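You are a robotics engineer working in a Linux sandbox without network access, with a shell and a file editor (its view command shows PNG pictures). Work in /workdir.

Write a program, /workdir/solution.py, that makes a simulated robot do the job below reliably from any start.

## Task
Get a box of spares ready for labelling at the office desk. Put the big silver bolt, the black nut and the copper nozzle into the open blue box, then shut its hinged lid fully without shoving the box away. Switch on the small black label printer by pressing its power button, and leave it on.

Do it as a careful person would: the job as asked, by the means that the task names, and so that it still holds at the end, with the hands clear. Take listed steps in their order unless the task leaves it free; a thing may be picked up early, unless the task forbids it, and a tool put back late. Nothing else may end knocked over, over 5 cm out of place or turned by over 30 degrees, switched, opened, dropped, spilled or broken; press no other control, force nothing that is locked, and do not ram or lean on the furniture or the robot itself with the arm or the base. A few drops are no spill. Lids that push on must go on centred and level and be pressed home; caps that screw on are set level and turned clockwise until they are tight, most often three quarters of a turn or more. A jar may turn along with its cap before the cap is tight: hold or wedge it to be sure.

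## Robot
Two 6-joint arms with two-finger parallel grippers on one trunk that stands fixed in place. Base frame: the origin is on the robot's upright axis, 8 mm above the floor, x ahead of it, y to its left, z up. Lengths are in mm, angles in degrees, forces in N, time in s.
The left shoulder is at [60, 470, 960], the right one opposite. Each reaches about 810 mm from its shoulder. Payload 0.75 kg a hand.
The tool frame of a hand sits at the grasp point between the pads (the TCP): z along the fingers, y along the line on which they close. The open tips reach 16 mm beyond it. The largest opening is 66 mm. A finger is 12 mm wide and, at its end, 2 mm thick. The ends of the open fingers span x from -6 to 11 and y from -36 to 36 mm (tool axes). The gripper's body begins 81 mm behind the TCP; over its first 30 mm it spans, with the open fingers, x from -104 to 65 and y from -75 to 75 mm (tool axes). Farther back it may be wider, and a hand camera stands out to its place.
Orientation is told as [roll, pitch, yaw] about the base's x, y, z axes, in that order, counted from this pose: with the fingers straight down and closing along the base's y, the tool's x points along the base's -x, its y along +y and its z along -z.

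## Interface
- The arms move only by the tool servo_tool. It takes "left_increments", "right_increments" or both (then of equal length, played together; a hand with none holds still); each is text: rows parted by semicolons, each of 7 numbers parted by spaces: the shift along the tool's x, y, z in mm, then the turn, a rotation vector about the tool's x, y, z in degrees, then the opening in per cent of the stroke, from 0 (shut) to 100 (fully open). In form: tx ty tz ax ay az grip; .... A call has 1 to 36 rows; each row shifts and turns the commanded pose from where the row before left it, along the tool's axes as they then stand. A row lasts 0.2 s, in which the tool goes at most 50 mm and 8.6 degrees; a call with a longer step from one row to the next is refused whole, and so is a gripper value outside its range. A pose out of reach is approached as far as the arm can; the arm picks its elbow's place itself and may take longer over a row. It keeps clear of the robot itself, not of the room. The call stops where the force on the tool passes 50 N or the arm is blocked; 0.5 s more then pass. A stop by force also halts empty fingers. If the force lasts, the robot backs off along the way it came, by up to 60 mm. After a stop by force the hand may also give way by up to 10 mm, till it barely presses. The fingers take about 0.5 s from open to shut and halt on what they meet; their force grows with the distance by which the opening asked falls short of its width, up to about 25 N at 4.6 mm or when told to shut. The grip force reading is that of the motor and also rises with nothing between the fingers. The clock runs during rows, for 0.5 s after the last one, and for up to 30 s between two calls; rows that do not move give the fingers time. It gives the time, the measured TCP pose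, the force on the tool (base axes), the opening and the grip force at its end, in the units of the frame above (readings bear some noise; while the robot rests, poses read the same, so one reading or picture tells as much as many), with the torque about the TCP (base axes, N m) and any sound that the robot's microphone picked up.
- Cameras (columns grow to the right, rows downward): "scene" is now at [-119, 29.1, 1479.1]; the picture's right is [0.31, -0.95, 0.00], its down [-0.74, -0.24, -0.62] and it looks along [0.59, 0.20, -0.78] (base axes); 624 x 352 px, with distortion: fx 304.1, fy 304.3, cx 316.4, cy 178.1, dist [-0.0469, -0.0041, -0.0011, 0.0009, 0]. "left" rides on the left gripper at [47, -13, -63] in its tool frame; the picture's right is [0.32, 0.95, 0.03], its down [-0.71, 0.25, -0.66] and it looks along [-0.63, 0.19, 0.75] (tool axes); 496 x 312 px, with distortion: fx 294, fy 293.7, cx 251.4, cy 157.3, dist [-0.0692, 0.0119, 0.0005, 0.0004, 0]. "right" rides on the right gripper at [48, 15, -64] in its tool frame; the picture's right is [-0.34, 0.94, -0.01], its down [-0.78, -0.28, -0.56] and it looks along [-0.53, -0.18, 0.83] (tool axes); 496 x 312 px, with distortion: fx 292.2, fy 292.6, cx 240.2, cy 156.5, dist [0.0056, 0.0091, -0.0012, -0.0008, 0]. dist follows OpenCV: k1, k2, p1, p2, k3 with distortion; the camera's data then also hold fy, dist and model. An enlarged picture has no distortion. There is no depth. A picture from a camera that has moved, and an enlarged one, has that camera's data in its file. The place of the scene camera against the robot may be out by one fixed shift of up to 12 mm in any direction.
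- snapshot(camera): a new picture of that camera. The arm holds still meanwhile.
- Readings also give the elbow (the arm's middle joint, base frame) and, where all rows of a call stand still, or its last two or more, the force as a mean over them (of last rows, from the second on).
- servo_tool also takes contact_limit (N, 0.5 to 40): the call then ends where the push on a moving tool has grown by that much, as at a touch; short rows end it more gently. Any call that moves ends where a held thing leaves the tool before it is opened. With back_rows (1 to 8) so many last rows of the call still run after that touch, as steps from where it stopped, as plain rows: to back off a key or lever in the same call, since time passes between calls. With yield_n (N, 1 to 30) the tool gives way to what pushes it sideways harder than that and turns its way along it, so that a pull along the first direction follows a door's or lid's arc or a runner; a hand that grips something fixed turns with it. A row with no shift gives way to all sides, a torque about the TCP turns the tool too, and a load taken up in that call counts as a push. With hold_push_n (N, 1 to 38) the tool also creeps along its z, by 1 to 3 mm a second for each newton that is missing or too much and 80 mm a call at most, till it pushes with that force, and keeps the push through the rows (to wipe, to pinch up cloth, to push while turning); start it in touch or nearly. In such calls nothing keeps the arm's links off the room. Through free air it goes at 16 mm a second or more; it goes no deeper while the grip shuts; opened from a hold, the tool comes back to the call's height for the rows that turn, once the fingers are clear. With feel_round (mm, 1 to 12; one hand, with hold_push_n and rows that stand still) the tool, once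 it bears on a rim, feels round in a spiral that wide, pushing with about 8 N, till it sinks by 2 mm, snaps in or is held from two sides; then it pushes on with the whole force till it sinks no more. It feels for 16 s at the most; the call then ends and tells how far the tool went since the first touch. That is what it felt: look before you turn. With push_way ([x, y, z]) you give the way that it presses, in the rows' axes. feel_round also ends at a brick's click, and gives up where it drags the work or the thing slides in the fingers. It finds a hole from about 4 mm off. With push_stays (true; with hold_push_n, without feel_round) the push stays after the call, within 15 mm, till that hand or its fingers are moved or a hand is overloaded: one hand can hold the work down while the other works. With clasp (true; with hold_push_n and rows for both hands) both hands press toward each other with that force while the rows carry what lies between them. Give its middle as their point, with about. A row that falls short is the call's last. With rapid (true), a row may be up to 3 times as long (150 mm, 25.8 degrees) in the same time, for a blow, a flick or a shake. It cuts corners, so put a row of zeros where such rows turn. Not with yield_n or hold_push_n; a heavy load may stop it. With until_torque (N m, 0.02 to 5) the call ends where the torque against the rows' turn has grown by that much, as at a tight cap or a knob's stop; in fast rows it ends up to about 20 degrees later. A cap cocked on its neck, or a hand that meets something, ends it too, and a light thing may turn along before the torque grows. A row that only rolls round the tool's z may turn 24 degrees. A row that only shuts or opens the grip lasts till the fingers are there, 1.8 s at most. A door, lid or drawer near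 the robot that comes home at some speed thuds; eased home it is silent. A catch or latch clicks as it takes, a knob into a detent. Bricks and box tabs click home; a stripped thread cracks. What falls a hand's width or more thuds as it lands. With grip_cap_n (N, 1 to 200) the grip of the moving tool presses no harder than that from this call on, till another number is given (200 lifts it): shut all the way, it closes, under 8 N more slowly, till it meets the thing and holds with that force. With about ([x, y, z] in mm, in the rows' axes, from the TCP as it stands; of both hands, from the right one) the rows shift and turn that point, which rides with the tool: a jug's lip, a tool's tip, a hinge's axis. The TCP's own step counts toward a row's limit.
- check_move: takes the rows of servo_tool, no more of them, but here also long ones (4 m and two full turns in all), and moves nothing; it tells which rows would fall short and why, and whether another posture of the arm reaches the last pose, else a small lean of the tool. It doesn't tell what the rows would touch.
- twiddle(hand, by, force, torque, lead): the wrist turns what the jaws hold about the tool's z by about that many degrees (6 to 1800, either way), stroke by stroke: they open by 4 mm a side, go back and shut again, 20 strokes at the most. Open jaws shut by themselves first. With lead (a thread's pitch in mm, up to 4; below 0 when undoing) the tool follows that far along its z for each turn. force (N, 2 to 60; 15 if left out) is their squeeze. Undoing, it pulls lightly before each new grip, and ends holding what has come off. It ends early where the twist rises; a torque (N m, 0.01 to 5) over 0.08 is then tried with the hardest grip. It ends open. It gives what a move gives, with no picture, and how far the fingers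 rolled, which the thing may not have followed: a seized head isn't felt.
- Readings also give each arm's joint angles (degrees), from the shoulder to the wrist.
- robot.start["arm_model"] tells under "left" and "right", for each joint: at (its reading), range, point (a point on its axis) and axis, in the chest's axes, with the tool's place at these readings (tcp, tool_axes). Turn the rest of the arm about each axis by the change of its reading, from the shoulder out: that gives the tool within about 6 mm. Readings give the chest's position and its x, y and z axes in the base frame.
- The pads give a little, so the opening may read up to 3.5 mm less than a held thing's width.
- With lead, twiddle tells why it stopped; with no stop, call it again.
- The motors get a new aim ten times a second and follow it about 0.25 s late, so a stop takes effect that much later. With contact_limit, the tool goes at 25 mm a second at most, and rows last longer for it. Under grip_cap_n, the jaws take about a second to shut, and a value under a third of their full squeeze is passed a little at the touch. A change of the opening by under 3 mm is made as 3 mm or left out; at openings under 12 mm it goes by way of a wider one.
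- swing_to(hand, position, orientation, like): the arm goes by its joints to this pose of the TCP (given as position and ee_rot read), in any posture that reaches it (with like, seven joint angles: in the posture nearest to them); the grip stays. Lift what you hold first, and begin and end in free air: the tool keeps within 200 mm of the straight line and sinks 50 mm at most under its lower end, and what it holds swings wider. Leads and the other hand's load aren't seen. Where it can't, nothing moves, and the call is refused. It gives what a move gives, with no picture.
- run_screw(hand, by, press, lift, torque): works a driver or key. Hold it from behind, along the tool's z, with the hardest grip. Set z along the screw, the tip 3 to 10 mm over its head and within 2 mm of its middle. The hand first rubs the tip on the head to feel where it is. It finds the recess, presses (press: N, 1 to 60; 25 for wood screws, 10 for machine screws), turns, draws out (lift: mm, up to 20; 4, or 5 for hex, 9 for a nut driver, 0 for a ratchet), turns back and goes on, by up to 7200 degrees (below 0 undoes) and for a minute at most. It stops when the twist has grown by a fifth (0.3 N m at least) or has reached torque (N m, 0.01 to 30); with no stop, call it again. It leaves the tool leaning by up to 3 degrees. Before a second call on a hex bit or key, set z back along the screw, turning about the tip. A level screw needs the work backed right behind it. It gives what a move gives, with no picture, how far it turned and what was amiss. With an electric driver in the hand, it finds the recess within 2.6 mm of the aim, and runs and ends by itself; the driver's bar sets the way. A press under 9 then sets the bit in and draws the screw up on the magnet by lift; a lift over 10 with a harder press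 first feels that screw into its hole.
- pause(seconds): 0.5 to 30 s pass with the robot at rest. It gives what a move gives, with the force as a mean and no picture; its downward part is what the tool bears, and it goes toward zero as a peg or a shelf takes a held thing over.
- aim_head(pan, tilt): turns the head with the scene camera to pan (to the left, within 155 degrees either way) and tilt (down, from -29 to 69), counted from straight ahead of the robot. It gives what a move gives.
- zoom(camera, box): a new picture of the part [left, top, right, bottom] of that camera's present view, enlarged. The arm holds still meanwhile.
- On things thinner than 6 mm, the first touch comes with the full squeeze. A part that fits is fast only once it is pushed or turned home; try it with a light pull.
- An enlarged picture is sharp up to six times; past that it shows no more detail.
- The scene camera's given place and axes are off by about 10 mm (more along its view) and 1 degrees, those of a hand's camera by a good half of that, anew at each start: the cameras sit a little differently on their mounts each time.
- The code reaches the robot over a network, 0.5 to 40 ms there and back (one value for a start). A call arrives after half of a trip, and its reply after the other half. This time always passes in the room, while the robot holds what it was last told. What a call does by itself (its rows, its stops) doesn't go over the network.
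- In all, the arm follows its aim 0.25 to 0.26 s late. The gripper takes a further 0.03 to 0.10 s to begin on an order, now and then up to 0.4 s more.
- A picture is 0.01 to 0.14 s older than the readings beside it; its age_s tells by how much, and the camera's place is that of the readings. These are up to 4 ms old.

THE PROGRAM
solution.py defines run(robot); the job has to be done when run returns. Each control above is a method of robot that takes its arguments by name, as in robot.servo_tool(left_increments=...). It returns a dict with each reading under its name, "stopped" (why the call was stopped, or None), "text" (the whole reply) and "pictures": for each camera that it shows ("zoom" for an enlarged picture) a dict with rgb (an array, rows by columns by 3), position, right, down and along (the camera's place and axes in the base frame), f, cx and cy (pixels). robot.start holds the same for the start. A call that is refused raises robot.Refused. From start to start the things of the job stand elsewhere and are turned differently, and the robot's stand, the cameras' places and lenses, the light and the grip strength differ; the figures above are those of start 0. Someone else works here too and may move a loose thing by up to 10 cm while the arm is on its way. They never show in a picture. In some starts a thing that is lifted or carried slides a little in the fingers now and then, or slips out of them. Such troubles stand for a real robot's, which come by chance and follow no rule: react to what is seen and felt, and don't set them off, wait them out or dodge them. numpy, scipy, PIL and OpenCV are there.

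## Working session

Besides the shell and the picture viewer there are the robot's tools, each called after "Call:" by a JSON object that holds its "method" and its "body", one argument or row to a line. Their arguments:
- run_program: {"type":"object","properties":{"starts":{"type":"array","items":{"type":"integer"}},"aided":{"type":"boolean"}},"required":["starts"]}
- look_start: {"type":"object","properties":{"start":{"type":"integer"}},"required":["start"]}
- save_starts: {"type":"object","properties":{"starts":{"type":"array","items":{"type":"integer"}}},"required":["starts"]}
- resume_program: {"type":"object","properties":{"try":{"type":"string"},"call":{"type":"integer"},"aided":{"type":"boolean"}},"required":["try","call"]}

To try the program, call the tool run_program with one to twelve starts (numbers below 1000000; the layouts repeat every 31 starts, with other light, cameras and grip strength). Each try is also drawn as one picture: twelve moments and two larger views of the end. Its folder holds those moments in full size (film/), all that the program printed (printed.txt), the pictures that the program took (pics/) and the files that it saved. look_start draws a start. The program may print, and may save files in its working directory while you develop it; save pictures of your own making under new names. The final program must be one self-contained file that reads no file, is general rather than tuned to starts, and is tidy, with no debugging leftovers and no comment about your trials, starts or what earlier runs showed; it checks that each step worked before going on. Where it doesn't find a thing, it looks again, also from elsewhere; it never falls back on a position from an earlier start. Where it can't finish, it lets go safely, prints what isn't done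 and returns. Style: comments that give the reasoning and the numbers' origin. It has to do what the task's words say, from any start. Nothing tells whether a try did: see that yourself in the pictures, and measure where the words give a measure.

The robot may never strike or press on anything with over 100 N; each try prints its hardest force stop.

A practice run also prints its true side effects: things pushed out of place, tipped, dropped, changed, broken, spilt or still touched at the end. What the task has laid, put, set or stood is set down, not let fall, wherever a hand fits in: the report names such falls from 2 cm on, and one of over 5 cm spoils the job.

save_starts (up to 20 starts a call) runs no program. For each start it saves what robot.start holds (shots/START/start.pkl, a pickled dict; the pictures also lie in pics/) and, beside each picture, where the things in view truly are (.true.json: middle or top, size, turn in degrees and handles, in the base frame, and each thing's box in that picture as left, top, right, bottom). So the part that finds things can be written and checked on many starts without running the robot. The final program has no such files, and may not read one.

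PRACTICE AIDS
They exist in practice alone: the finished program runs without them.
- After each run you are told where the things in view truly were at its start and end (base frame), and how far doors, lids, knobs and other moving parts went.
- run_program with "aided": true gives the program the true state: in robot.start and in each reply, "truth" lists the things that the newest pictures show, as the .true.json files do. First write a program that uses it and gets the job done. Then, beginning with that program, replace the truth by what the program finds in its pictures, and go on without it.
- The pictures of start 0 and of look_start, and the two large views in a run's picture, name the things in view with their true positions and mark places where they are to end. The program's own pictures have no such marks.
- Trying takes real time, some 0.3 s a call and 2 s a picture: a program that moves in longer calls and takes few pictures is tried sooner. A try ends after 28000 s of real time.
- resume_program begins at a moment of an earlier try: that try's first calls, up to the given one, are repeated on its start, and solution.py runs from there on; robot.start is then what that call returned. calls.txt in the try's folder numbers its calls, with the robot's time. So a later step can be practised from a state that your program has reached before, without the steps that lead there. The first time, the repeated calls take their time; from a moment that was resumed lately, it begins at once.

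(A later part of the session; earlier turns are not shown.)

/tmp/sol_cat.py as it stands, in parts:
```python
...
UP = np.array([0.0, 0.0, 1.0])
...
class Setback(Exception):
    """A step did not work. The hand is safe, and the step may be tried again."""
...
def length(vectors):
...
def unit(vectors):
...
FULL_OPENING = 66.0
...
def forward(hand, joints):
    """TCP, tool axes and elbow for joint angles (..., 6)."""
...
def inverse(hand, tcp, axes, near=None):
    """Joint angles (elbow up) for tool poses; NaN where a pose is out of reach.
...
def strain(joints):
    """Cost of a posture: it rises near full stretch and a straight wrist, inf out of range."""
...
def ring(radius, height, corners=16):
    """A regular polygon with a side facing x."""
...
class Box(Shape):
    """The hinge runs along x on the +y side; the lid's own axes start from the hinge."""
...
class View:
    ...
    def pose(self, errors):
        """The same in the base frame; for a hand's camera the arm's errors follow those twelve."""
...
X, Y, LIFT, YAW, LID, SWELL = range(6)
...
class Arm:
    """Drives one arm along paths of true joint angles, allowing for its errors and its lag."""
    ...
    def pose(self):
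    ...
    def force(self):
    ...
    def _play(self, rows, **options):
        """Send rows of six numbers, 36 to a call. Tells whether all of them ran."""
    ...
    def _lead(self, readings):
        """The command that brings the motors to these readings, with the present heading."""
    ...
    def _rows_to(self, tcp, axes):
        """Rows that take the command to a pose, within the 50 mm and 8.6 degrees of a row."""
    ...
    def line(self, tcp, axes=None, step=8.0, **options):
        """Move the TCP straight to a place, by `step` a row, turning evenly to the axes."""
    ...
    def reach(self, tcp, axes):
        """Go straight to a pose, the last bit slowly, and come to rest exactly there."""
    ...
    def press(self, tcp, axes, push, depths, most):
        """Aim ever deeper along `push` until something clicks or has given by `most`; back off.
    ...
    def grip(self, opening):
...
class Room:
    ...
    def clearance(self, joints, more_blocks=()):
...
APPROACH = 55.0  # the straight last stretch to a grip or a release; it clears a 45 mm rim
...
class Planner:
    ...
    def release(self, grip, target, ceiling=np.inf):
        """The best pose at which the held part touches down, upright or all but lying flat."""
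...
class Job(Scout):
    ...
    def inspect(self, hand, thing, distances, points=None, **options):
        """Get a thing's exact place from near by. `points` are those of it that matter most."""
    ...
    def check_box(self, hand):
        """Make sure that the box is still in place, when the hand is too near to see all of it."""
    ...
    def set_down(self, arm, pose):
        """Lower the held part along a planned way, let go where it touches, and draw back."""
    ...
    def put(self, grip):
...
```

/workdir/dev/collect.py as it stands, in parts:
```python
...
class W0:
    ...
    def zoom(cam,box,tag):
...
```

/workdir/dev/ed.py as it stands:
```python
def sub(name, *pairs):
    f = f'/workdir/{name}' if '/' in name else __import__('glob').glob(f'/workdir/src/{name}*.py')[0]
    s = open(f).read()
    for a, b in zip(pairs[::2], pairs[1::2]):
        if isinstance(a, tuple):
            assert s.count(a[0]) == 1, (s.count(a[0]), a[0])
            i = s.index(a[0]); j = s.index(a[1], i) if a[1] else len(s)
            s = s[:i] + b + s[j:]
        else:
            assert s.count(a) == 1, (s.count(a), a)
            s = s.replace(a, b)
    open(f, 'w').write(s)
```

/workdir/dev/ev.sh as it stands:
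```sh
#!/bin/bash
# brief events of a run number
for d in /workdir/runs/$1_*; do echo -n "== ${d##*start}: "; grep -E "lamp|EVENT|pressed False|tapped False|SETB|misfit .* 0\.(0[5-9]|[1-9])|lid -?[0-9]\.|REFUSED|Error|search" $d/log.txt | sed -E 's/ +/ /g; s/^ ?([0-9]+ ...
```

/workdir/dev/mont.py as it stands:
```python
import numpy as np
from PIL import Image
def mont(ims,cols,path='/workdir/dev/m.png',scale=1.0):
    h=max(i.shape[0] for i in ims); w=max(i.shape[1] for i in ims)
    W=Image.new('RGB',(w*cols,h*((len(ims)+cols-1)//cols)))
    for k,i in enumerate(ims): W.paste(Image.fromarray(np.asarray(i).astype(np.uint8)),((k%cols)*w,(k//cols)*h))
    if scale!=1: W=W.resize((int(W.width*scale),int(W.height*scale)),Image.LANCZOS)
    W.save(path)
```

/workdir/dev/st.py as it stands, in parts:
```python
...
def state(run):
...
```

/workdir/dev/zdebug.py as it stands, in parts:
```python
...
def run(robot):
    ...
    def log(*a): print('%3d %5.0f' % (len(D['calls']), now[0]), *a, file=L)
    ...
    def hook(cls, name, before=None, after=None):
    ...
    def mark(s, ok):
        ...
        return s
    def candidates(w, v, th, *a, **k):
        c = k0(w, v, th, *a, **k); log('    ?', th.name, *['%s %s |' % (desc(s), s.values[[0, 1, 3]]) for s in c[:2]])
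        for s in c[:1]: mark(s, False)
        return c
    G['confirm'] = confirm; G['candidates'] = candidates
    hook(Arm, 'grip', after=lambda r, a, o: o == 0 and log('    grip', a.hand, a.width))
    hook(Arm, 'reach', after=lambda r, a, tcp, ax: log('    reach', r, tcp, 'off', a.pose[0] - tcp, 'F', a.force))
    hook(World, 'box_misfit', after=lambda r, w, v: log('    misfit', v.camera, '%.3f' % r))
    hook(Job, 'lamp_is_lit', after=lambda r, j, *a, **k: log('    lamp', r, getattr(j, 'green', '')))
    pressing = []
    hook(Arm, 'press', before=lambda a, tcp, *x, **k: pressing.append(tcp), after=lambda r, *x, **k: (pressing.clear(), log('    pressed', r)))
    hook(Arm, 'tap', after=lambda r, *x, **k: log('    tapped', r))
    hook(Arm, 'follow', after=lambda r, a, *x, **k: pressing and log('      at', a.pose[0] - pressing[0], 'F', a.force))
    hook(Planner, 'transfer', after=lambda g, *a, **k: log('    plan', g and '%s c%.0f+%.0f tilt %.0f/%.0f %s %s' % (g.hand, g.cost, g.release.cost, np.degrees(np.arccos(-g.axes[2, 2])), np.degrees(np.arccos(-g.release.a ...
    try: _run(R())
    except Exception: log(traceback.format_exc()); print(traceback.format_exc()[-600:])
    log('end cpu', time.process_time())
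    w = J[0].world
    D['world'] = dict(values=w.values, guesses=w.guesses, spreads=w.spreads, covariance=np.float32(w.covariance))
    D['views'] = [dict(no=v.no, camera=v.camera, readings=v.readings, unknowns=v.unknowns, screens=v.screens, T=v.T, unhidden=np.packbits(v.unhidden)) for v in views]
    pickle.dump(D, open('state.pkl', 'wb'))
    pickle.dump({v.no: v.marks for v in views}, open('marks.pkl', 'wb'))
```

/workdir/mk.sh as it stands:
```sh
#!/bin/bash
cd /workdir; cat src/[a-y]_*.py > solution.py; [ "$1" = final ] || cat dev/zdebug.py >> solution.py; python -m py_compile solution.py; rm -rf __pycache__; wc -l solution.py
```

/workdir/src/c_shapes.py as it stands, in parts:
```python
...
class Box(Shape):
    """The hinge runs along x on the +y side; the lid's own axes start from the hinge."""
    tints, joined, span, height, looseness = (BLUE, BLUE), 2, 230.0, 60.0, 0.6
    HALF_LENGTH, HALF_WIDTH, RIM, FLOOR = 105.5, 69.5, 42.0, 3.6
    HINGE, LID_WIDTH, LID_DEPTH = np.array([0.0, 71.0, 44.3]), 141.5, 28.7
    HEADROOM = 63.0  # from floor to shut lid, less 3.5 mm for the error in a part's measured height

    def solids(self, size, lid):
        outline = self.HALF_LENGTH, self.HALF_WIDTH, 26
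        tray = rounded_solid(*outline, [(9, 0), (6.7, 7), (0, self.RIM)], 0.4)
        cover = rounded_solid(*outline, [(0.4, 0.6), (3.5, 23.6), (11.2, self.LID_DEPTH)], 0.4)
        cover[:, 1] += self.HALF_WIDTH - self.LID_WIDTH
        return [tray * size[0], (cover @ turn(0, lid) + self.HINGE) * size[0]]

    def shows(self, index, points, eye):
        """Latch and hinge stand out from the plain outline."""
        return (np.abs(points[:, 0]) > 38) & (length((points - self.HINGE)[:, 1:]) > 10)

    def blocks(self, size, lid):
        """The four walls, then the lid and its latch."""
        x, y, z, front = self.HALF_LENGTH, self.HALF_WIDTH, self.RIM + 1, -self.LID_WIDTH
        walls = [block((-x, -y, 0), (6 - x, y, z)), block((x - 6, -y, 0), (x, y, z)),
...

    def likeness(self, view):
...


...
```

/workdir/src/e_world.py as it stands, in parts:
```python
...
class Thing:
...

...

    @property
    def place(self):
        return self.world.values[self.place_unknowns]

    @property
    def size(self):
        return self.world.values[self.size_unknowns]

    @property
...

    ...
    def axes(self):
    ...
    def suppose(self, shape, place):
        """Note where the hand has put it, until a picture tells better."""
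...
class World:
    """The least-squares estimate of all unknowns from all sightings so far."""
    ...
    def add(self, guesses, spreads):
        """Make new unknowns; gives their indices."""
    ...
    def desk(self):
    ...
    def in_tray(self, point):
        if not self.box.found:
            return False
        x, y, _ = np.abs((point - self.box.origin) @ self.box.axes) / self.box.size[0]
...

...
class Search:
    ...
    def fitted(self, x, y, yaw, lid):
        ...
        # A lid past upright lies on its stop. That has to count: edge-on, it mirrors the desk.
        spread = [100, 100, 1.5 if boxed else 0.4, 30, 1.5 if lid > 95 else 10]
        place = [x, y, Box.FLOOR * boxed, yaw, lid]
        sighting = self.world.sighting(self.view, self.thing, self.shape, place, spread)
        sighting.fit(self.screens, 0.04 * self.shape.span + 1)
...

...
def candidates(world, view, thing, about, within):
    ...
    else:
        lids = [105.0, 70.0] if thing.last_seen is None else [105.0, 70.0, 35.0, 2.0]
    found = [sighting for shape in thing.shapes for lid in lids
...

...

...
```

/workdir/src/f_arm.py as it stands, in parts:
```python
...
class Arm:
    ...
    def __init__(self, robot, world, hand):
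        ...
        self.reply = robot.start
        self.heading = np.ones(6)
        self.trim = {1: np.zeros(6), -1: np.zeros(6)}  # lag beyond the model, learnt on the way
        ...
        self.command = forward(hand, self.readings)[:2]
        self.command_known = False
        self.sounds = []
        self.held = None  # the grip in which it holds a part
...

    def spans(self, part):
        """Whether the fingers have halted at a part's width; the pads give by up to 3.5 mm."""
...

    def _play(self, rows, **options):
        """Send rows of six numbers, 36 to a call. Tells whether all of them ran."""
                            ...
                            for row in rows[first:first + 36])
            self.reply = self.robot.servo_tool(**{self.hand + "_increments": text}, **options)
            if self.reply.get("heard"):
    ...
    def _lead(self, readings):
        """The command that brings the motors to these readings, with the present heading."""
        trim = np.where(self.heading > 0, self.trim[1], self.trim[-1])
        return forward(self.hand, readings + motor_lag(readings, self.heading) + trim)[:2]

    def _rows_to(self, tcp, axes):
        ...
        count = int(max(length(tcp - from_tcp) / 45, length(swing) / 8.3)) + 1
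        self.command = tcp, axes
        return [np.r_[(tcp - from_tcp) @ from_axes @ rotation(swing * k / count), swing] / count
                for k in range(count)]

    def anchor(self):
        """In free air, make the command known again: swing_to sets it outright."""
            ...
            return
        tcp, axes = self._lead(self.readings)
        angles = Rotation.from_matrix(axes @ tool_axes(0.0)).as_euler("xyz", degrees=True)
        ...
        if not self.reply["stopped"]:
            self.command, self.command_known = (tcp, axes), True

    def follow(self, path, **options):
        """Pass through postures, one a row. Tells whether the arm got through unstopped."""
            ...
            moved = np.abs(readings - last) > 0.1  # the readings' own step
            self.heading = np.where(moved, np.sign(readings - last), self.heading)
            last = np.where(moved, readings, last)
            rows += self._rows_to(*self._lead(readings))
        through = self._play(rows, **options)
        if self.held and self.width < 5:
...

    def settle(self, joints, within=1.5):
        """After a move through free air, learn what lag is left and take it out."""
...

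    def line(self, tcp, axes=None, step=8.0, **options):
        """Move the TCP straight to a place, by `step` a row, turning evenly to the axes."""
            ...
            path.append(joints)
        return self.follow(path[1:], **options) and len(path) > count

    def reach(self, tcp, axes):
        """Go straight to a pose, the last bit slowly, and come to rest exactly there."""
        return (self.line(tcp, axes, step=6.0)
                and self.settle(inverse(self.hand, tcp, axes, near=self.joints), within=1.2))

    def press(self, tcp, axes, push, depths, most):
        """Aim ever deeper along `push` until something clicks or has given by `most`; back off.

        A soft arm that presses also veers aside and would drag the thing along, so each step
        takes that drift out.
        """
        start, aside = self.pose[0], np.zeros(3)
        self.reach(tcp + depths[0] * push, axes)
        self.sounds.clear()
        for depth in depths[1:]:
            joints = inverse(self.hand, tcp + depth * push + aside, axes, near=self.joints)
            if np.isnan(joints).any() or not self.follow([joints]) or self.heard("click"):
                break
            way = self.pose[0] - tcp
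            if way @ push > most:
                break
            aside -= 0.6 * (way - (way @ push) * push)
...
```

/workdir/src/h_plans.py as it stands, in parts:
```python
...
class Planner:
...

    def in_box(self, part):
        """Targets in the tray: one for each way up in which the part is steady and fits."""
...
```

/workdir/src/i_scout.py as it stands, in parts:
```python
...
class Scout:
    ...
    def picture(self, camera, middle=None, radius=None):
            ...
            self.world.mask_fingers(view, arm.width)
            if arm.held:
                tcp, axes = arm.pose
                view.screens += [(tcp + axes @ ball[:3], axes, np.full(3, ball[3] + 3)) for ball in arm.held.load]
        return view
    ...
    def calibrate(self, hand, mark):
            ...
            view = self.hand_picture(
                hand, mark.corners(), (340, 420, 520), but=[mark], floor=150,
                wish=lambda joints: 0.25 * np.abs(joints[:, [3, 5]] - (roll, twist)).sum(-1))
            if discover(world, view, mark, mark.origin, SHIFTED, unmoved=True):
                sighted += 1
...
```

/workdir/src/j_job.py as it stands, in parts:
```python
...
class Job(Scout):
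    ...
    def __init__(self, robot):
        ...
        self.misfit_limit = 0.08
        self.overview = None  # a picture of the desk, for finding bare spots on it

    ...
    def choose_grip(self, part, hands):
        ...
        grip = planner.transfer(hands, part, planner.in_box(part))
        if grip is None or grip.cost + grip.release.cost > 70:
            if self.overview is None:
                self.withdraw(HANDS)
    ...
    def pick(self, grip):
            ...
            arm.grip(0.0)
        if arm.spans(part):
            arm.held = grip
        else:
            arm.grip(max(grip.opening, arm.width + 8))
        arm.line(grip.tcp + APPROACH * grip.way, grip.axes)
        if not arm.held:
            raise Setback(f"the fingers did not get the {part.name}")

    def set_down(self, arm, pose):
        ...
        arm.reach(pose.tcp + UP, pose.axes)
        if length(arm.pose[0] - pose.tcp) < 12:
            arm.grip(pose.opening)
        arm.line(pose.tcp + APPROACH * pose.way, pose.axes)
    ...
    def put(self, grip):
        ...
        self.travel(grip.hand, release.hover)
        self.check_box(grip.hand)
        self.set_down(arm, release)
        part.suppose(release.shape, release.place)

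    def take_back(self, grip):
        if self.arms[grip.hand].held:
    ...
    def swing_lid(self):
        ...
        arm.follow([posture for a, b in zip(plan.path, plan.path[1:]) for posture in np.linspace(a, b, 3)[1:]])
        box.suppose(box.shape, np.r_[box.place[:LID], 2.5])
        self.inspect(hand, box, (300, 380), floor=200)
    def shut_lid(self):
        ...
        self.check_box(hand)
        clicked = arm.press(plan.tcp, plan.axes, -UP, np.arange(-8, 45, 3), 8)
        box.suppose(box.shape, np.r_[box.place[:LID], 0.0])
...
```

View /workdir/dev/m.png

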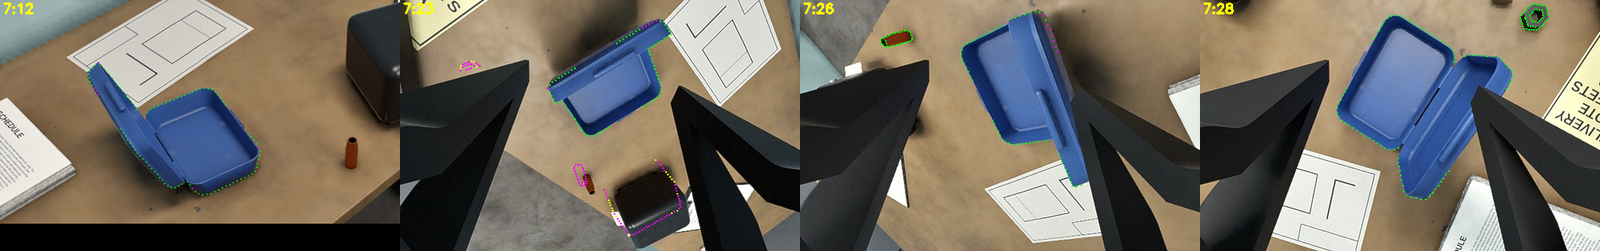

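```bash
cd /workdir/dev && python - <<'E'
from ed import sub
sub('c_','''    HEADROOM = 63.0''','''    OPEN, AJAR = 105.0, 2.5  # the lid's angles on its stop and on its latch
    HEADROOM = 63.0''')
sub('e_','''        spread = [100, 100, 1.5 if boxed else 0.4, 30, 1.5 if lid > 95 else 10]
        place = [x, y, Box.FLOOR * boxed, yaw, lid]
''','''        lid, lid_spread = (Box.OPEN, 1.5) if lid > 95 else (lid, 10)
        place = [x, y, Box.FLOOR * boxed, yaw, lid]
        spread = [100, 100, 1.5 if boxed else 0.4, 30, lid_spread]
''','''[105.0, 70.0] if thing.last_seen is None else [105.0, 70.0, 35.0, 2.0]''','''[Box.OPEN, 70.0] + [35.0, Box.AJAR] * (thing.last_seen is not None)''')
sub('i_','''but=[mark], floor=150,
''','''but=[mark], floor=150,
                facing=unit(UP - 0.3 * mark.axes[:, 1]),
''')
sub('f_',('''        self.heading = np.ones(6)''','''        self.sounds = []'''),'''        self.heading = np.zeros(6, int)  # the sense in which each joint was last driven
        self.trim = np.zeros((3, 6))  # lag beyond the model for each heading, learnt on the way
        self.opening = FULL_OPENING
        self.command = forward(hand, self.readings)[:2]
''',
'''    def spans(self, part):''','''    @property
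    def rests(self):
        """Whether the hand bears on something: in free air, friction reads as 15 N up at most."""
        return self.force[2] > 16

    def spans(self, part):''',
'''    def _play(self, rows, **options):''','''    def _play(self, rows):''',
'''text}, **options)''','''text})''',
'''                self.command_known = False
                return False''','''                return False''',
'''        trim = np.where(self.heading > 0, self.trim[1], self.trim[-1])
''','''        trim = self.trim[self.heading, range(6)]
''',
('''    def anchor(self):''','''        tcp, axes = self._lead'''),'''    def relax(self):
        """Command the joints to where they are, so that they press on nothing and yet stay put."""
        self.heading[:], self.trim[0] = 0, 0.0
        return self._play(self._rows_to(*self._lead(self.readings)))

    def anchor(self):
        """The same in free air by swing_to, which sets the command outright.

        Rows only add to the command, and the robot shifts it at stops and now and then besides.
        """
        self.heading[:], self.trim[:] = 0, 0.0
''',
'''            self.command, self.command_known = (tcp, axes), True
''','''            self.command = tcp, axes
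''',
'''def follow(self, path, **options):''','''def follow(self, path):''',
'''            self.heading = np.where(moved, np.sign(readings - last), self.heading)
''','''            self.heading[moved] = np.sign(readings - last)[moved]
''',
'''self._play(rows, **options)''','''self._play(rows)''',
('''    def settle(self''','''    def line('''),'''    def _learn(self, joints):
        """Put what is missing of a posture down to lag, up to the most that friction varies."""
        trim = self.trim[self.heading, range(6)] + 0.8 * (joints - self.joints)
        self.trim[self.heading, range(6)] = np.clip(trim, -1.2, 1.2)

    def settle(self, joints, within=1.5):
        """After a move, take out what lag is left."""
        for _ in range(3):
            if self.rests or length(forward(self.hand, joints)[0] - self.pose[0]) < within:
                break
            self._learn(joints)
            if not self.follow([joints]):
                return False
        return not self.rests or self.relax()

''',
'''step=8.0, **options):''','''step=8.0):''',
'''self.follow(path[1:], **options)''','''self.follow(path[1:])''',
('''    def reach(self''','''    def press('''),'''    def reach(self, tcp, axes):
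        """Go straight to a pose and come to rest exactly there.

        A halt 12 mm before it tells the lag, so that the tool does not overshoot into the desk.
        """
        rest = self.pose[0] - tcp
        if length(rest) > 20:
            halt = tcp + 12 * unit(rest)
            if not self.line(halt, axes):
                return False
            if self.rests:
                return self.relax()
            self._learn(inverse(self.hand, halt, axes, near=self.joints))
        return (self.line(tcp, axes, step=4.0)
                and self.settle(inverse(self.hand, tcp, axes, near=self.joints), within=1.2))

''',
'''            if way @ push > most:
''','''            if way @ push > most or -self.force @ push > 42:
''')
sub('h_','''    def in_box(self, part):''','''    def way_out(self, grip):
        """The shift over the desk after which a gripped part lifts clear, as from under the lid."""
        shifts = np.vstack([np.zeros(3), ring(18, 3), ring(36, 3)])
        rises = np.outer(np.linspace(0, APPROACH, 7), grip.way)
        tcps = grip.tcp + np.concatenate([shifts[:, None] / 2, shifts[:, None] + rises], axis=1)
        joints = inverse(grip.hand, tcps, grip.axes, near=grip.hover)
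        room = self.room(grip.hand, grip.part.shape.width, but=[grip.part], load=grip.load)
        costs = ((np.maximum(8 - room.clearance(joints), 0) ** 2).sum(-1) + length(shifts)
                 + strain(joints).max(-1))
        return shifts[np.argmin(np.nan_to_num(costs, nan=np.inf))]

    def in_box(self, part):''')
sub('j_','''        if arm.spans(part):
            arm.held = grip
        else:
            arm.grip(max(grip.opening, arm.width + 8))
        arm.line(grip.tcp + APPROACH * grip.way, grip.axes)
        if not arm.held:
''','''        if arm.opening == 0 and arm.spans(part):
            arm.held, shift = grip, self.planner.way_out(grip)
            if shift.any():
                arm.line(grip.tcp + shift, grip.axes, step=5.0)
                grip.tcp = grip.tcp + shift * [1, 1, 0]
        else:
            arm.grip(max(grip.opening, arm.width + 8))
        arm.line(grip.tcp + APPROACH * grip.way, grip.axes)
        grip.hover = arm.joints
        if not arm.held:
''',
'''        if length(arm.pose[0] - pose.tcp) < 12:
''','''        # A part that has slid in the fingers touches early; the rim would stop it 40 mm short.
        if length(arm.pose[0] - pose.tcp) < 28:
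''',
'''        self.check_box(grip.hand)
        self.set_down(arm, release)
''','''        self.check_box(grip.hand)
        if not self.set_down(arm, release):
            self.inspect(grip.hand, self.world.box, (280, 360))
            raise Setback(f"something is in the way of the {part.name}")
''',
'''        if arm.held:
            raise Setback(f"something is in the way of the {arm.held.part.name}")
''','''        return not arm.held
''',
'''np.arange(-8, 45, 3), 8)''','''np.r_[-8:16:3, 16:110:5], 8)''',
'''np.r_[box.place[:LID], 2.5]''','''np.r_[box.place[:LID], Box.AJAR]''',
'''        if grip is None or grip.cost + grip.release.cost > 70:
''','''        if grip is None or (grip.cost + grip.release.cost > 70 and part not in self.handled):
''',
'''        self.overview = None ''','''        self.handled = set()  # parts that a hand has already set down once
        self.overview = None ''',
'''        part.suppose(release.shape, release.place)
''','''        part.suppose(release.shape, release.place)
        self.handled.add(part)
''')
sub('dev/zdebug.py','''    hook(World, 'box_misfit',''','''    hook(Arm, '_learn', before=lambda a, j: not a.trim.any() and log('      first', forward(a.hand, j)[0] - a.pose[0]))
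    hook(Arm, 'relax', before=lambda a: log('    RELAX', a.force))
    hook(Planner, 'way_out', after=lambda r, *a: r.any() and log('    WAYOUT', r))
    hook(World, 'box_misfit',''',
'''log('end cpu', time.process_time())''','''log('end cpu', time.process_time(), 'MB', __import__('resource').getrusage(0).ru_maxrss // 1024)''')
E
sed -i 's/|search"/|search|DROPPED|RELAX|WAYOUT|end cpu"/' ev.sh; python t_box.py 6 7; bash ../mk.sh
```

```text
021_start6 | s m0.69 z2.0 lid 107 dz 8 | l m0.88 z0.6 lid 104 dz 6 | l m0.91 z1.2 lid 105 dz 6 | l m0.89 z1.0 lid 105 dz 5 
021_start7 | s m0.81 z1.7 lid 105 dz -9 | l m0.83 z2.4 lid 104 dz -7 | l m0.88 z1.2 lid 104 dz -3 | l m0.96 z0.9 lid 105 dz -2 
2202 solution.py
```

Call:
{"method": "run_program", "body": {
  "starts": [8,9,11,12,13,4],
  "aided": true
}}

```text
start 8: the program ran to its end; ended at 344 s after 280 calls; force stops 0; side effects: none; picture: runs/023_start8/film.png
truly, at the start (base frame, mm): hex bolt middle [523.0, 539.0, 776.0], turned 14.0 degrees; lunch box middle [621.0, 679.0, 780.0], turned -106.0 degrees; hex nut middle [390.0, 666.0, 767.0], turned 149.0 degrees; gas nozzle middle [597.0, 483.0, 791.0], turned 83.0 degrees; lunch box lid middle [723.0, 649.0, 864.0], turned to 105.0 degrees (shut 0.0, open 105.0); label printer power button middle [640.0, 310.0, 842.0], slid to -0.0 (shut 0.0, open 2.0)
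truly, at the end (base frame, mm): hex bolt middle [640.0, 674.0, 779.0], turned 57.0 degrees; lunch box middle [623.0, 680.0, 780.0], turned -106.0 degrees; hex nut middle [620.0, 722.0, 771.0], turned 104.0 degrees; gas nozzle middle [582.0, 652.0, 774.0], turned -29.0 degrees; lunch box lid middle [621.0, 680.0, 823.0], turned to -0.0 degrees (shut 0.0, open 105.0); label printer power button middle [669.0, 296.0, 842.0], slid to -0.0 (shut 0.0, open 2.0)
truly, parts that move: lunch box lid turns from 0 (shut) to 105 (open) degrees: 105 at the start, -0 to 105 on the way, -0 at the end; label printer power button slides from 0 (shut) to 2 (open) mm: -0 at the start, -0 to -0 on the way, -0 at the end
Setback: the box seemed out of place
Setback: the printer's lamp is dark
Setback: the printer's lamp is dark
Setback: the printer's lamp is dark

start 9: the program ran to its end; ended at 298 s after 206 calls; force stops 0; side effects: none; picture: runs/023_start9/film.png
truly, at the start (base frame, mm): hex bolt middle [321.0, 137.0, 759.0], turned -138.0 degrees; lunch box middle [395.0, 248.0, 764.0], turned 155.0 degrees; hex nut middle [376.0, 84.0, 751.0], turned 27.0 degrees; gas nozzle middle [477.0, 57.0, 773.0], turned 178.0 degrees; lunch box lid middle [349.0, 152.0, 848.0], turned to 105.0 degrees (shut 0.0, open 105.0); label printer power button middle [630.0, -145.0, 827.0], slid to -0.0 (shut 0.0, open 2.0); stack of paper middle [415.0, 563.0, 755.0], turned -128.0 degrees; label printer middle [698.0, -79.0, 808.0], turned -68.0 degrees; delivery note middle [147.0, 405.0, 744.0], its own corners [[20.0, 386.0, 744.0], [122.0, 279.0, 744.0], [274.0, 424.0, 744.0], [172.0, 531.0, 744.0]], 100% lying open; shop drawing middle [723.0, 409.0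, 744.0], its own corners [[905.0, 415.0, 744.0], [657.0, 578.0, 744.0], [541.0, 403.0, 744.0], [790.0, 240.0, 744.0]], 100% lying open
truly, at the end (base frame, mm): lunch box middle [395.0, 248.0, 764.0], turned 155.0 degrees; gas nozzle middle [457.0, 235.0, 776.0], turned -172.0 degrees; lunch box lid middle [396.0, 250.0, 807.0], turned to -0.0 degrees (shut 0.0, open 105.0); label printer power button middle [633.0, -145.0, 827.0], slid to -0.0 (shut 0.0, open 2.0)
truly, parts that move: lunch box lid turns from 0 (shut) to 105 (open) degrees: 105 at the start, -0 to 105 on the way, -0 at the end; label printer power button slides from 0 (shut) to 2 (open) mm: -0 at the start, -0 to -0 on the way, -0 at the end

start 11: the program ran to its end; ended at 323 s after 239 calls; force stops 0; side effects: none; picture: runs/023_start11/film.png
truly, at the start (base frame, mm): hex bolt middle [446.0, 4.0, 770.0], turned -58.0 degrees; lunch box middle [651.0, 184.0, 776.0], turned -44.0 degrees; hex nut middle [382.0, 182.0, 762.0], turned 108.0 degrees; gas nozzle middle [569.0, 61.0, 785.0], turned 83.0 degrees; lunch box lid middle [732.0, 268.0, 869.0], turned to 105.0 degrees (shut 0.0, open 105.0); label printer power button middle [728.0, -176.0, 837.0], slid to -0.0 (shut 0.0, open 2.0); delivery note middle [317.0, 295.0, 754.0], its own corners [[190.0, 276.0, 754.0], [293.0, 169.0, 754.0], [444.0, 315.0, 754.0], [342.0, 421.0, 754.0]], 100% lying open
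truly, at the end (base frame, mm): hex bolt middle [643.0, 166.0, 774.0], turned -18.0 degrees; lunch box middle [653.0, 183.0, 776.0], turned -44.0 degrees; hex nut middle [646.0, 237.0, 766.0], turned 71.0 degrees; gas nozzle middle [592.0, 219.0, 789.0], turned 85.0 degrees; lunch box lid middle [651.0, 181.0, 824.0], turned to -0.0 degrees (shut 0.0, open 105.0); label printer power button middle [732.0, -176.0, 837.0], slid to -0.0 (shut 0.0, open 2.0)
truly, parts that move: lunch box lid turns from 0 (shut) to 105 (open) degrees: 105 at the start, -0 to 105 on the way, -0 at the end; label printer power button slides from 0 (shut) to 2 (open) mm: -0 at the start, -0 to -0 on the way, -0 at the end

start 12: the program ran to its end; ended at 281 s after 212 calls; force stops 0; side effects: none; picture: runs/023_start12/film.png
truly, at the start (base frame, mm): hex bolt middle [343.0, -102.0, 770.0], turned -2.0 degrees; lunch box middle [590.0, -220.0, 778.0], turned 102.0 degrees; hex nut middle [450.0, 8.0, 763.0], turned 100.0 degrees; gas nozzle middle [344.0, -253.0, 785.0], turned 141.0 degrees; lunch box lid middle [479.0, -244.0, 867.0], turned to 105.0 degrees (shut 0.0, open 105.0); label printer power button middle [416.0, -430.0, 839.0], slid to -0.0 (shut 0.0, open 2.0); delivery note middle [419.0, 131.0, 757.0], its own corners [[318.0, 212.0, 756.0], [309.0, 64.0, 756.0], [519.0, 51.0, 756.0], [528.0, 199.0, 756.0]], 100% lying open; label printer middle [445.0, -520.0, 821.0], turned 176.0 degrees
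truly, at the end (base frame, mm): hex bolt middle [612.0, -257.0, 774.0], turned 133.0 degrees; lunch box middle [588.0, -220.0, 778.0], turned 102.0 degrees; hex nut middle [608.0, -175.0, 767.0], turned 91.0 degrees; gas nozzle middle [590.0, -287.0, 789.0], turned 168.0 degrees; lunch box lid middle [590.0, -219.0, 823.0], turned to -0.0 degrees (shut 0.0, open 105.0); label printer power button middle [414.0, -432.0, 839.0], slid to -0.0 (shut 0.0, open 2.0)
truly, parts that move: lunch box lid turns from 0 (shut) to 105 (open) degrees: 105 at the start, -0 to 105 on the way, -0 at the end; label printer power button slides from 0 (shut) to 2 (open) mm: -0 at the start, -0 to -0 on the way, -0 at the end

start 13: the program ran to its end; ended at 315 s after 214 calls; force stops 1, the hardest at 50 N; side effects: none; picture: runs/023_start13/film.png
truly, at the start (base frame, mm): hex bolt middle [411.0, 21.0, 771.0], turned 0.0 degrees; lunch box middle [601.0, 160.0, 777.0], turned 67.0 degrees; hex nut middle [301.0, 180.0, 763.0], turned 52.0 degrees; gas nozzle middle [535.0, -42.0, 785.0], turned 81.0 degrees; lunch box lid middle [499.0, 204.0, 865.0], turned to 105.0 degrees (shut 0.0, open 105.0); label printer power button middle [666.0, -179.0, 839.0], slid to -0.0 (shut 0.0, open 2.0); delivery note middle [248.0, 394.0, 756.0], its own corners [[119.0, 395.0, 756.0], [204.0, 274.0, 756.0], [376.0, 393.0, 756.0], [292.0, 515.0, 756.0]], 100% lying open; stack of paper middle [540.0, 505.0, 767.0], turned -137.0 degrees
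truly, at the end (base frame, mm): hex bolt middle [621.0, 193.0, 775.0], turned -178.0 degrees; lunch box middle [602.0, 158.0, 777.0], turned 67.0 degrees; lunch box lid middle [605.0, 157.0, 822.0], turned to -0.0 degrees (shut 0.0, open 105.0); label printer power button middle [673.0, -181.0, 839.0], slid to -0.0 (shut 0.0, open 2.0)
truly, parts that move: lunch box lid turns from 0 (shut) to 105 (open) degrees: 105 at the start, -0 to 105 on the way, -0 at the end; label printer power button slides from 0 (shut) to 2 (open) mm: -0 at the start, -0 to -0 on the way, -0 at the end
Setback: the left arm was stopped: stopped in row 17 (left hand): the force on the tool passed its limit at 50 N (the readings are from after the stop); the commanded pose is now the measured one

start 4: the program ran to its end; ended at 228 s after 175 calls; force stops 0; side effects: none; picture: runs/023_start4/film.png
truly, at the start (base frame, mm): hex bolt middle [289.0, -146.0, 763.0], turned 54.0 degrees; lunch box middle [468.0, -337.0, 770.0], turned 179.0 degrees; hex nut middle [385.0, -30.0, 755.0], turned -132.0 degrees; gas nozzle middle [236.0, -410.0, 778.0], turned -104.0 degrees; lunch box lid middle [467.0, -457.0, 865.0], turned to 105.0 degrees (shut 0.0, open 105.0); label printer middle [308.0, -600.0, 812.0], turned -89.0 degrees
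truly, at the end (base frame, mm): lunch box middle [468.0, -337.0, 770.0], turned 179.0 degrees; lunch box lid middle [468.0, -335.0, 819.0], turned to -0.0 degrees (shut 0.0, open 105.0); label printer power button middle [229.0, -636.0, 830.0], slid to -0.0 (shut 0.0, open 2.0); label printer middle [315.0, -597.0, 812.0], turned -87.0 degrees
truly, parts that move: lunch box lid turns from 0 (shut) to 105 (open) degrees: 105 at the start, -0 to 105 on the way, -0 at the end; label printer power button slides from 0 (shut) to 2 (open) mm: -0 at the start, -0 to -0 on the way, -0 at the end
```

```bash
cd /workdir/dev && bash ev.sh 023; grep -h "first" ../runs/023_*/log.txt | python -c "
import sys,numpy as np
a=np.array([l.split('[')[1].split(']')[0].split() for l in sys.stdin],float); print(len(a),np.percentile(np.linalg.norm(a,axis=1),[50,90,99,100]),np.percentile(a[:,2],[0,1,10,50,90,99,100]))"; awk '/switch_on/{f=1} f' ../runs/023_start8/log.txt | head -40 | cut -c1-170
```

```text
== 11: 158 lid 3.0/3.0;178 click;185 lid 1.1/1.0;221 lamp False -0.00;229 click;235 lamp True 0.44;239 end cpu 33.824340761 MB 508;
== 12: 125 RELAX [16.6 4. 19.5];154 lid 2.3/2.3;178 click;185 lid -0.1/-0.1;193 lamp False -0.00;202 click;209 lamp True 0.52;212 end cpu 32.878800595 MB 492;
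== 13: 44 stopped in row 17 (left hand): the force on the tool passed its limit at 50 N (the readings are from after the stop);;44 ! put the left arm was stopped: stopped in row 17 (left hand): the force on the tool passed its limit at 50 N (the re;138 lid 3.4/3.4;158 click;166 lid 0.6/0.6;175 lid 0.3/0.5;195 lamp False 0.00;206 click;211 lamp True 0.22;214 end cpu 48.773298479 MB 493;
== 4: 136 lid 2.8/2.8;146 click;151 lid 0.2/0.2;158 lamp False -0.00;165 click;172 lamp True 0.42;175 end cpu 21.967048862 MB 479;
== 8: 148 misfit left 0.138;151 ! swing_lid the box seemed out of place;162 misfit left 0.136;169 lid 3.5/3.5;181 click;187 lid -0.0/-0.0;191 lamp False -0.01;208 tapped False;212 lamp False -0.00;212 ! switch_on the printer's lamp is dark;216 lamp False -0.01;237 tapped False;243 lamp False -0.00;243 ! switch_on the printer's lamp is dark;249 lamp False -0.00;273 tapped False;278 lamp False -0.00;278 ! switch_on the printer's lamp is dark;280 end cpu 41.4068052 MB 564;
== 9: 40 WAYOUT [-10. -15. 3.];142 lid 3.5/3.5;155 click;161 lid 0.7/0.7;188 lamp False 0.00;198 click;203 lamp True 0.35;206 end cpu 40.591956889 MB 512;
149 [2.41867732 3.9814431  7.43094788 8.46935653] [-4.6   -4.2   -3.12  -0.4    2.86   7.116  8.1  ]
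187   246 switch_on
187   246 inspect left printer 
189   253       first [ 0.1 -1.4  1.3]
191   254     + printer  L v1.00 m0.95 w0.92 d0.98 c0.53 z0.9 [723 363 762 276]  s0.999 tied err [0.4 8.9 2.8]
191   254     lamp False -0.010579394
192   255     grip left 0.0
194   258       first [ 0.2 -1.8  3.6]
196   258 last_look  printer
196   258     + printer  S v0.75 m0.87 w0.79 d0.40 c0.45 z1.5 [723 363 762 276]  s1.000 tied err [-0.1  8.8  2.7]
197   260     reach True [606.1 314.8 858.5] off [ 0.3 -0.5  0.8] F [-13.1   5.7   6.6]
197   260    TRUTH label printer power button [640.0, 310.0, 842.0] -> [645.0, 308.0, 842.0] yaw None tilt None -0.0
197   260    TRUTH label printer [723.0, 354.0, 824.0] -> [727.0, 354.0, 824.0] yaw -82.0 tilt 0 
199   262     reach True [606.1 314.8 858.5] off [-0.2 -0.3  0.9] F [-13.7   6.2   6.5]
199   262    TRUTH label printer power button [645.0, 308.0, 842.0] -> [648.0, 307.0, 842.0] yaw None tilt None -0.0
202   265     reach True [606.1 314.8 858.5] off [ 0.3 -0.2  0.7] F [-13.7   5.6   7.5]
202   265    TRUTH label printer power button [648.0, 307.0, 842.0] -> [650.0, 306.0, 842.0] yaw None tilt None -0.0
206   269     reach True [606.1 314.8 858.5] off [-0.1  0.4  0.7] F [ 12.2  -7.1 -11.4]
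208   272     tapped False
208   272 inspect left printer 
212   276     + printer  L v1.00 m0.94 w0.87 d0.98 c0.57 z0.5 [731 363 762 280]  s1.000 new err [-0.2  8.6  2.8]
212   276     lamp False -0.009142876
212   276   SETBACK in switch_on the printer's lamp is dark
212   276 switch_on
212   276 inspect left printer 
214   277       first [ 0.8 -0.6  1.5]
216   278     + printer  L v1.00 m0.93 w0.88 d0.97 c0.53 z0.5 [731 363 762 280]  s1.000 tied err [-0.2  8.7  2.7]
216   278     lamp False -0.011394547
217   279     grip left 0.0
219   282       first [0.2 0.6 1.6]
222   283 last_look  printer
222   283     + printer  S v0.72 m0.90 w0.82 d0.40 c0.46 z1.5 [730 363 762 280]  s1.000 tied err [-0.8  8.6  2.7]
223   284     reach True [616.4 308.2 858.1] off [-0.5 -1.   0.1] F [-13.4   6.3   7.6]
223   284    TRUTH label printer power button [651.0, 305.0, 842.0] -> [655.0, 303.0, 842.0] yaw None tilt None -0.0
223   284    TRUTH label printer [731.0, 354.0, 824.0] -> [734.0, 354.0, 824.0] yaw -79.0 tilt 0 
228   289     reach True [616.4 308.2 858.1] off [-0.  -0.5 -0.2] F [-12.2   8.    5.2]
228   289    TRUTH label printer power button [655.0, 303.0, 842.0] -> [659.0, 301.0, 842.0] yaw None tilt None -0.0
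228   289    TRUTH label printer [734.0, 354.0, 824.0] -> [737.0, 354.0, 824.0] yaw -78.0 tilt 0 
232   293     reach True [616.4 308.2 858.1] off [-0.3  0.7 -0.6] F [ 3.2 -1.7  4.5]
235   297     reach True [616.4 308.2 858.1] off [ 0.2  1.  -0.1] F [-10.2   4.3   7.5]
237   299     tapped False
```

```bash
cd /workdir/dev && grep "+ box" ../runs/023_start8/log.txt | tail -2 | cut -c1-140; python st.py 8 197 200 left | cut -c1-170; python - <<'E'
from st import *
D=state('8'); print(D['calls'][197][1]); r=D['calls'][196][2]; print(forward('left',np.delete(r['left_joint angles'],2))[1])
E
cat > ../solution.py <<'E'
import numpy as np
from scipy.spatial.transform import Rotation
def run(robot):
    r=robot.pause(seconds=0.5)
    R=Rotation.from_euler('xyz',r['left_ee_rot'],degrees=True).as_matrix()@np.diag([-1.,1,-1])
    way=np.array([.995*25,.105*25,-15])/29.15
    def step(d):
        r=robot.servo_tool(left_increments='%.2f %.2f %.2f 0 0 0 0'%tuple(d*way@R))
        print(r['left_position'],r['left_contact_force'],r.get('heard'),[(t['centre'],t.get('now')) for t in r['truth'] if 'button' in t['name']])
    robot.zoom(camera='left',box=[0,0,496,312])
    step(14)
    for k in range(3): step(2)
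    robot.zoom(camera='left',box=[0,0,496,312]); robot.snapshot(camera='scene')
    for k in range(5): step(2)
    robot.zoom(camera='left',box=[0,0,496,312])
E
```

```text
169   228     + box  L v0.87 m0.94 w0.87 d0.40 c0.89 z0.5 [620 687 762 255] lid 3.5/3.5 s0.956 tied err [-2.4  7.7  3.3]
187   246     + box  L v1.00 m0.91 w0.86 d0.40 c0.87 z0.9 [620 688 762 255] lid -0.0/-0.0 s0.956 tied err [-3.4  8.3  3.1]
197 servo 259.7 3 [20. 15.  9. -1.  2.  1.] q [ 28.   42.  106.8  49.2 -57.9   7.3] p [605.2, 324.6, 852.6] F [-13.1, 5.7, 6.6] w 0.0 
198 servo 261.3 5 [-17.  -9. -11.   1.  -1.  -1.] q [ 28.4  40.9 108.4  49.6 -58.2   7.6] p [599.1, 325.2, 855.6] F [13.1, -6.0, -11.3] w 0.0 
199 servo 262.2 2 [17.  9. 11. -1.  1.  1.] q [ 27.9  41.8 107.1  48.8 -57.7   7.4] p [605.4, 325.7, 853.6] F [-13.7, 6.2, 6.5] w 0.0 
200 servo 263.7 5 [-17.  -9. -11.   1.  -1.  -1.] q [ 28.4  40.8 108.4  49.7 -57.9   7.4] p [599.1, 325.3, 855.6] F [12.7, -4.7, -11.1] w 0.0 
{'left_increments': '9.725 2.975 25.880 0.076 -0.018 -0.076 0.000;0.000 0.000 0.000 0.000 0.000 0.000 0.000;0.000 0.000 0.000 0.000 0.000 0.000 0.000;-13.546 -5.869 -18.622 0.214 -0.598 -0.681 0.000;-13.668 -6.100 -18.457 0.214 -0.598 -0.681 0.000'}
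[[-0.03 -0.27  0.96]
 [-0.53  0.82  0.21]
 [-0.85 -0.5  -0.17]]
```

Call:
{"method": "resume_program", "body": {
  "try": "023_start8",
  "call": 197,
  "aided": true
}}

```text
start 8: the program ran to its end; ended at 268 s after 14 calls; force stops 0; side effects: labeller power is still touched; picture: runs/024_start8/film.png
truly, at the start (base frame, mm): hex bolt middle [523.0, 539.0, 776.0], turned 14.0 degrees; lunch box middle [621.0, 679.0, 780.0], turned -106.0 degrees; hex nut middle [390.0, 666.0, 767.0], turned 149.0 degrees; gas nozzle middle [597.0, 483.0, 791.0], turned 83.0 degrees; lunch box lid middle [723.0, 649.0, 864.0], turned to 105.0 degrees (shut 0.0, open 105.0); label printer power button middle [640.0, 310.0, 842.0], slid to -0.0 (shut 0.0, open 2.0)
truly, at the end (base frame, mm): hex bolt middle [640.0, 674.0, 779.0], turned 57.0 degrees; lunch box middle [623.0, 680.0, 780.0], turned -106.0 degrees; hex nut middle [620.0, 722.0, 771.0], turned 104.0 degrees; gas nozzle middle [582.0, 652.0, 774.0], turned -29.0 degrees; lunch box lid middle [621.0, 680.0, 823.0], turned to -0.0 degrees (shut 0.0, open 105.0); label printer power button middle [647.0, 306.0, 842.0], slid to -0.0 (shut 0.0, open 2.0); label printer middle [728.0, 354.0, 824.0], turned -82.0 degrees
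truly, parts that move: lunch box lid turns from 0 (shut) to 105 (open) degrees: 105 at the start, -0 to 105 on the way, -0 at the end; label printer power button slides from 0 (shut) to 2 (open) mm: -0 at the start, -0 to -0 on the way, -0 at the end
[616.8, 326.4, 845.9] [-12.4, 4.3, 8.3] None [([640.0, 310.0, 842.0], -0.0)]
[619.2, 326.8, 844.8] [-12.9, 5.2, 8.2] None [([640.0, 310.0, 842.0], -0.0)]
[620.8, 326.5, 843.6] [-13.4, 5.5, 7.2] None [([640.0, 310.0, 842.0], -0.0)]
[622.3, 326.1, 842.0] [-14.1, 5.8, 7.6] None [([640.0, 310.0, 842.0], -0.0)]
[623.9, 325.5, 841.6] [-16.3, 6.0, 9.2] None [([641.0, 309.0, 842.0], -0.0)]
[625.2, 324.4, 840.8] [-16.9, 5.3, 9.2] None [([642.0, 308.0, 842.0], -0.0)]
[626.9, 323.3, 840.5] [-17.5, 4.9, 8.8] None [([644.0, 307.0, 842.0], -0.0)]
[628.7, 322.6, 839.8] [-18.7, 4.3, 9.0] None [([646.0, 307.0, 842.0], -0.0)]
[629.8, 322.1, 839.1] [-17.9, 4.2, 8.8] None [([647.0, 306.0, 842.0], -0.0)]
```

```bash
cd /workdir/dev && bash ../mk.sh; ls ../runs/024_start8/pics | tail -8; python - <<'E'
import glob,cv2
from mont import mont
P=sorted(glob.glob('/workdir/runs/024_start8/pics/*_zoom.png'))[-3:]
mont([cv2.imread(p)[...,::-1] for p in P],3,scale=1)
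E
```

```text
2202 solution.py
231_zoom.json
231_zoom.png
236_zoom.json
236_zoom.png
237_scene.json
237_scene.png
243_zoom.json
243_zoom.png
```

View /workdir/dev/m.png

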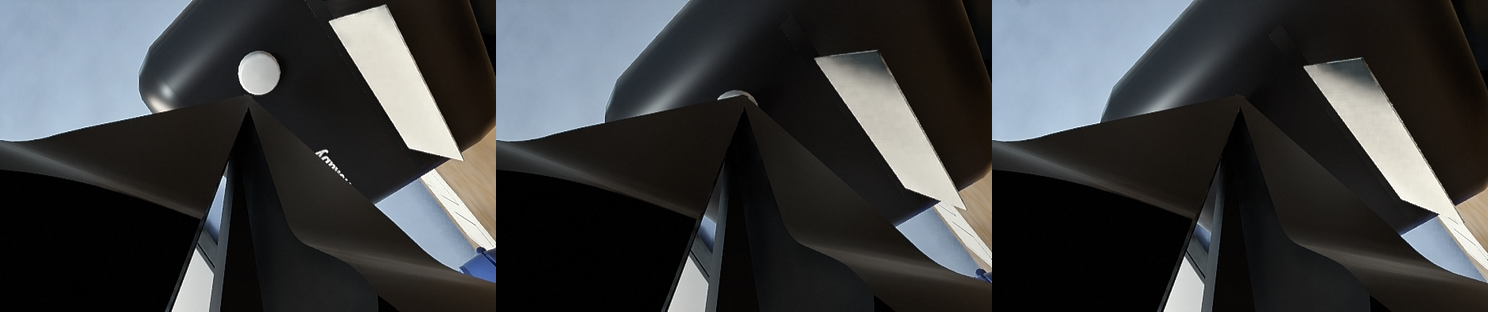

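```bash
cd /workdir && bash mk.sh final && cat >> solution.py <<'E'


def run(robot):
    np.set_printoptions(precision=1, suppress=True)
    robot.start.update(robot.pause(seconds=0.5))
    arm=Arm(robot,World(),'left'); arm.opening=0.0
    p,axes=arm.pose; push=np.array([.995,.105,0]); way=unit(25*push-15*UP)
    def button():
        robot.zoom(camera='scene',box=[0,0,624,352])
        return np.array([t['centre'] for t in robot.zoom(camera='left',box=[0,0,496,312])['truth'] if 'button' in t['name']][0])
    off=p+20.5*way-button(); arm.anchor()
    for runup,plan in ((30,[12,12,12,-28]),(30,[16,16,-28]),(30,[20,-28]),(45,[0,40,-28])):
        b=button(); tcp=b+off
        arm.reach(tcp-runup*way,axes); arm.sounds.clear()
        rows=[]
        for d in plan:
            q=inverse('left',tcp+d*way,axes,near=arm.joints); last=inverse('left',tcp+(-runup if d>=0 else 30)*way,axes,near=arm.joints)
            arm.heading[:]=np.sign(q-last); r=arm._rows_to(*arm._lead(q)); rows.append(np.sum(r,axis=0))
        arm.reply=robot.servo_tool(left_increments=';'.join(' '.join('%.2f'%v for v in (*r,0)) for r in rows),rapid=True)
        h=arm.reply.get('heard'); arm.line(tcp-30*way,axes)
        print(runup,plan,[round(length(r[:3])) for r in rows],h,arm.reply['stopped'],button()-b)
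E
```

```text
2118 solution.py
```

Call:
{"method": "resume_program", "body": {
  "try": "023_start8",
  "call": 197,
  "aided": true
}}

```text
start 8: the program ran to its end; ended at 279 s after 37 calls; force stops 0; side effects: none; picture: runs/025_start8/film.png
truly, at the start (base frame, mm): hex bolt middle [523.0, 539.0, 776.0], turned 14.0 degrees; lunch box middle [621.0, 679.0, 780.0], turned -106.0 degrees; hex nut middle [390.0, 666.0, 767.0], turned 149.0 degrees; gas nozzle middle [597.0, 483.0, 791.0], turned 83.0 degrees; lunch box lid middle [723.0, 649.0, 864.0], turned to 105.0 degrees (shut 0.0, open 105.0); label printer power button middle [640.0, 310.0, 842.0], slid to -0.0 (shut 0.0, open 2.0)
truly, at the end (base frame, mm): lunch box middle [623.0, 680.0, 780.0], turned -106.0 degrees; lunch box lid middle [621.0, 680.0, 823.0], turned to -0.0 degrees (shut 0.0, open 105.0); label printer power button middle [676.0, 303.0, 842.0], slid to -0.0 (shut 0.0, open 2.0); label printer middle [750.0, 361.0, 824.0], turned -74.0 degrees
truly, parts that move: lunch box lid turns from 0 (shut) to 105 (open) degrees: 105 at the start, -0 to 105 on the way, -0 at the end; label printer power button slides from 0 (shut) to 2 (open) mm: -0 at the start, -0 to -0 on the way, -0 at the end
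30 [12, 12, 12, -28] [58, 0, 0, 53] click None [ 8. -2.  0.]
30 [16, 16, -28] [49, 0, 57] click None [11. -2.  0.]
30 [20, -28] [64, 60] None None [0. 0. 0.]
45 [0, 40, -28] [46, 40, 80] click None [17. -3.  0.]
```

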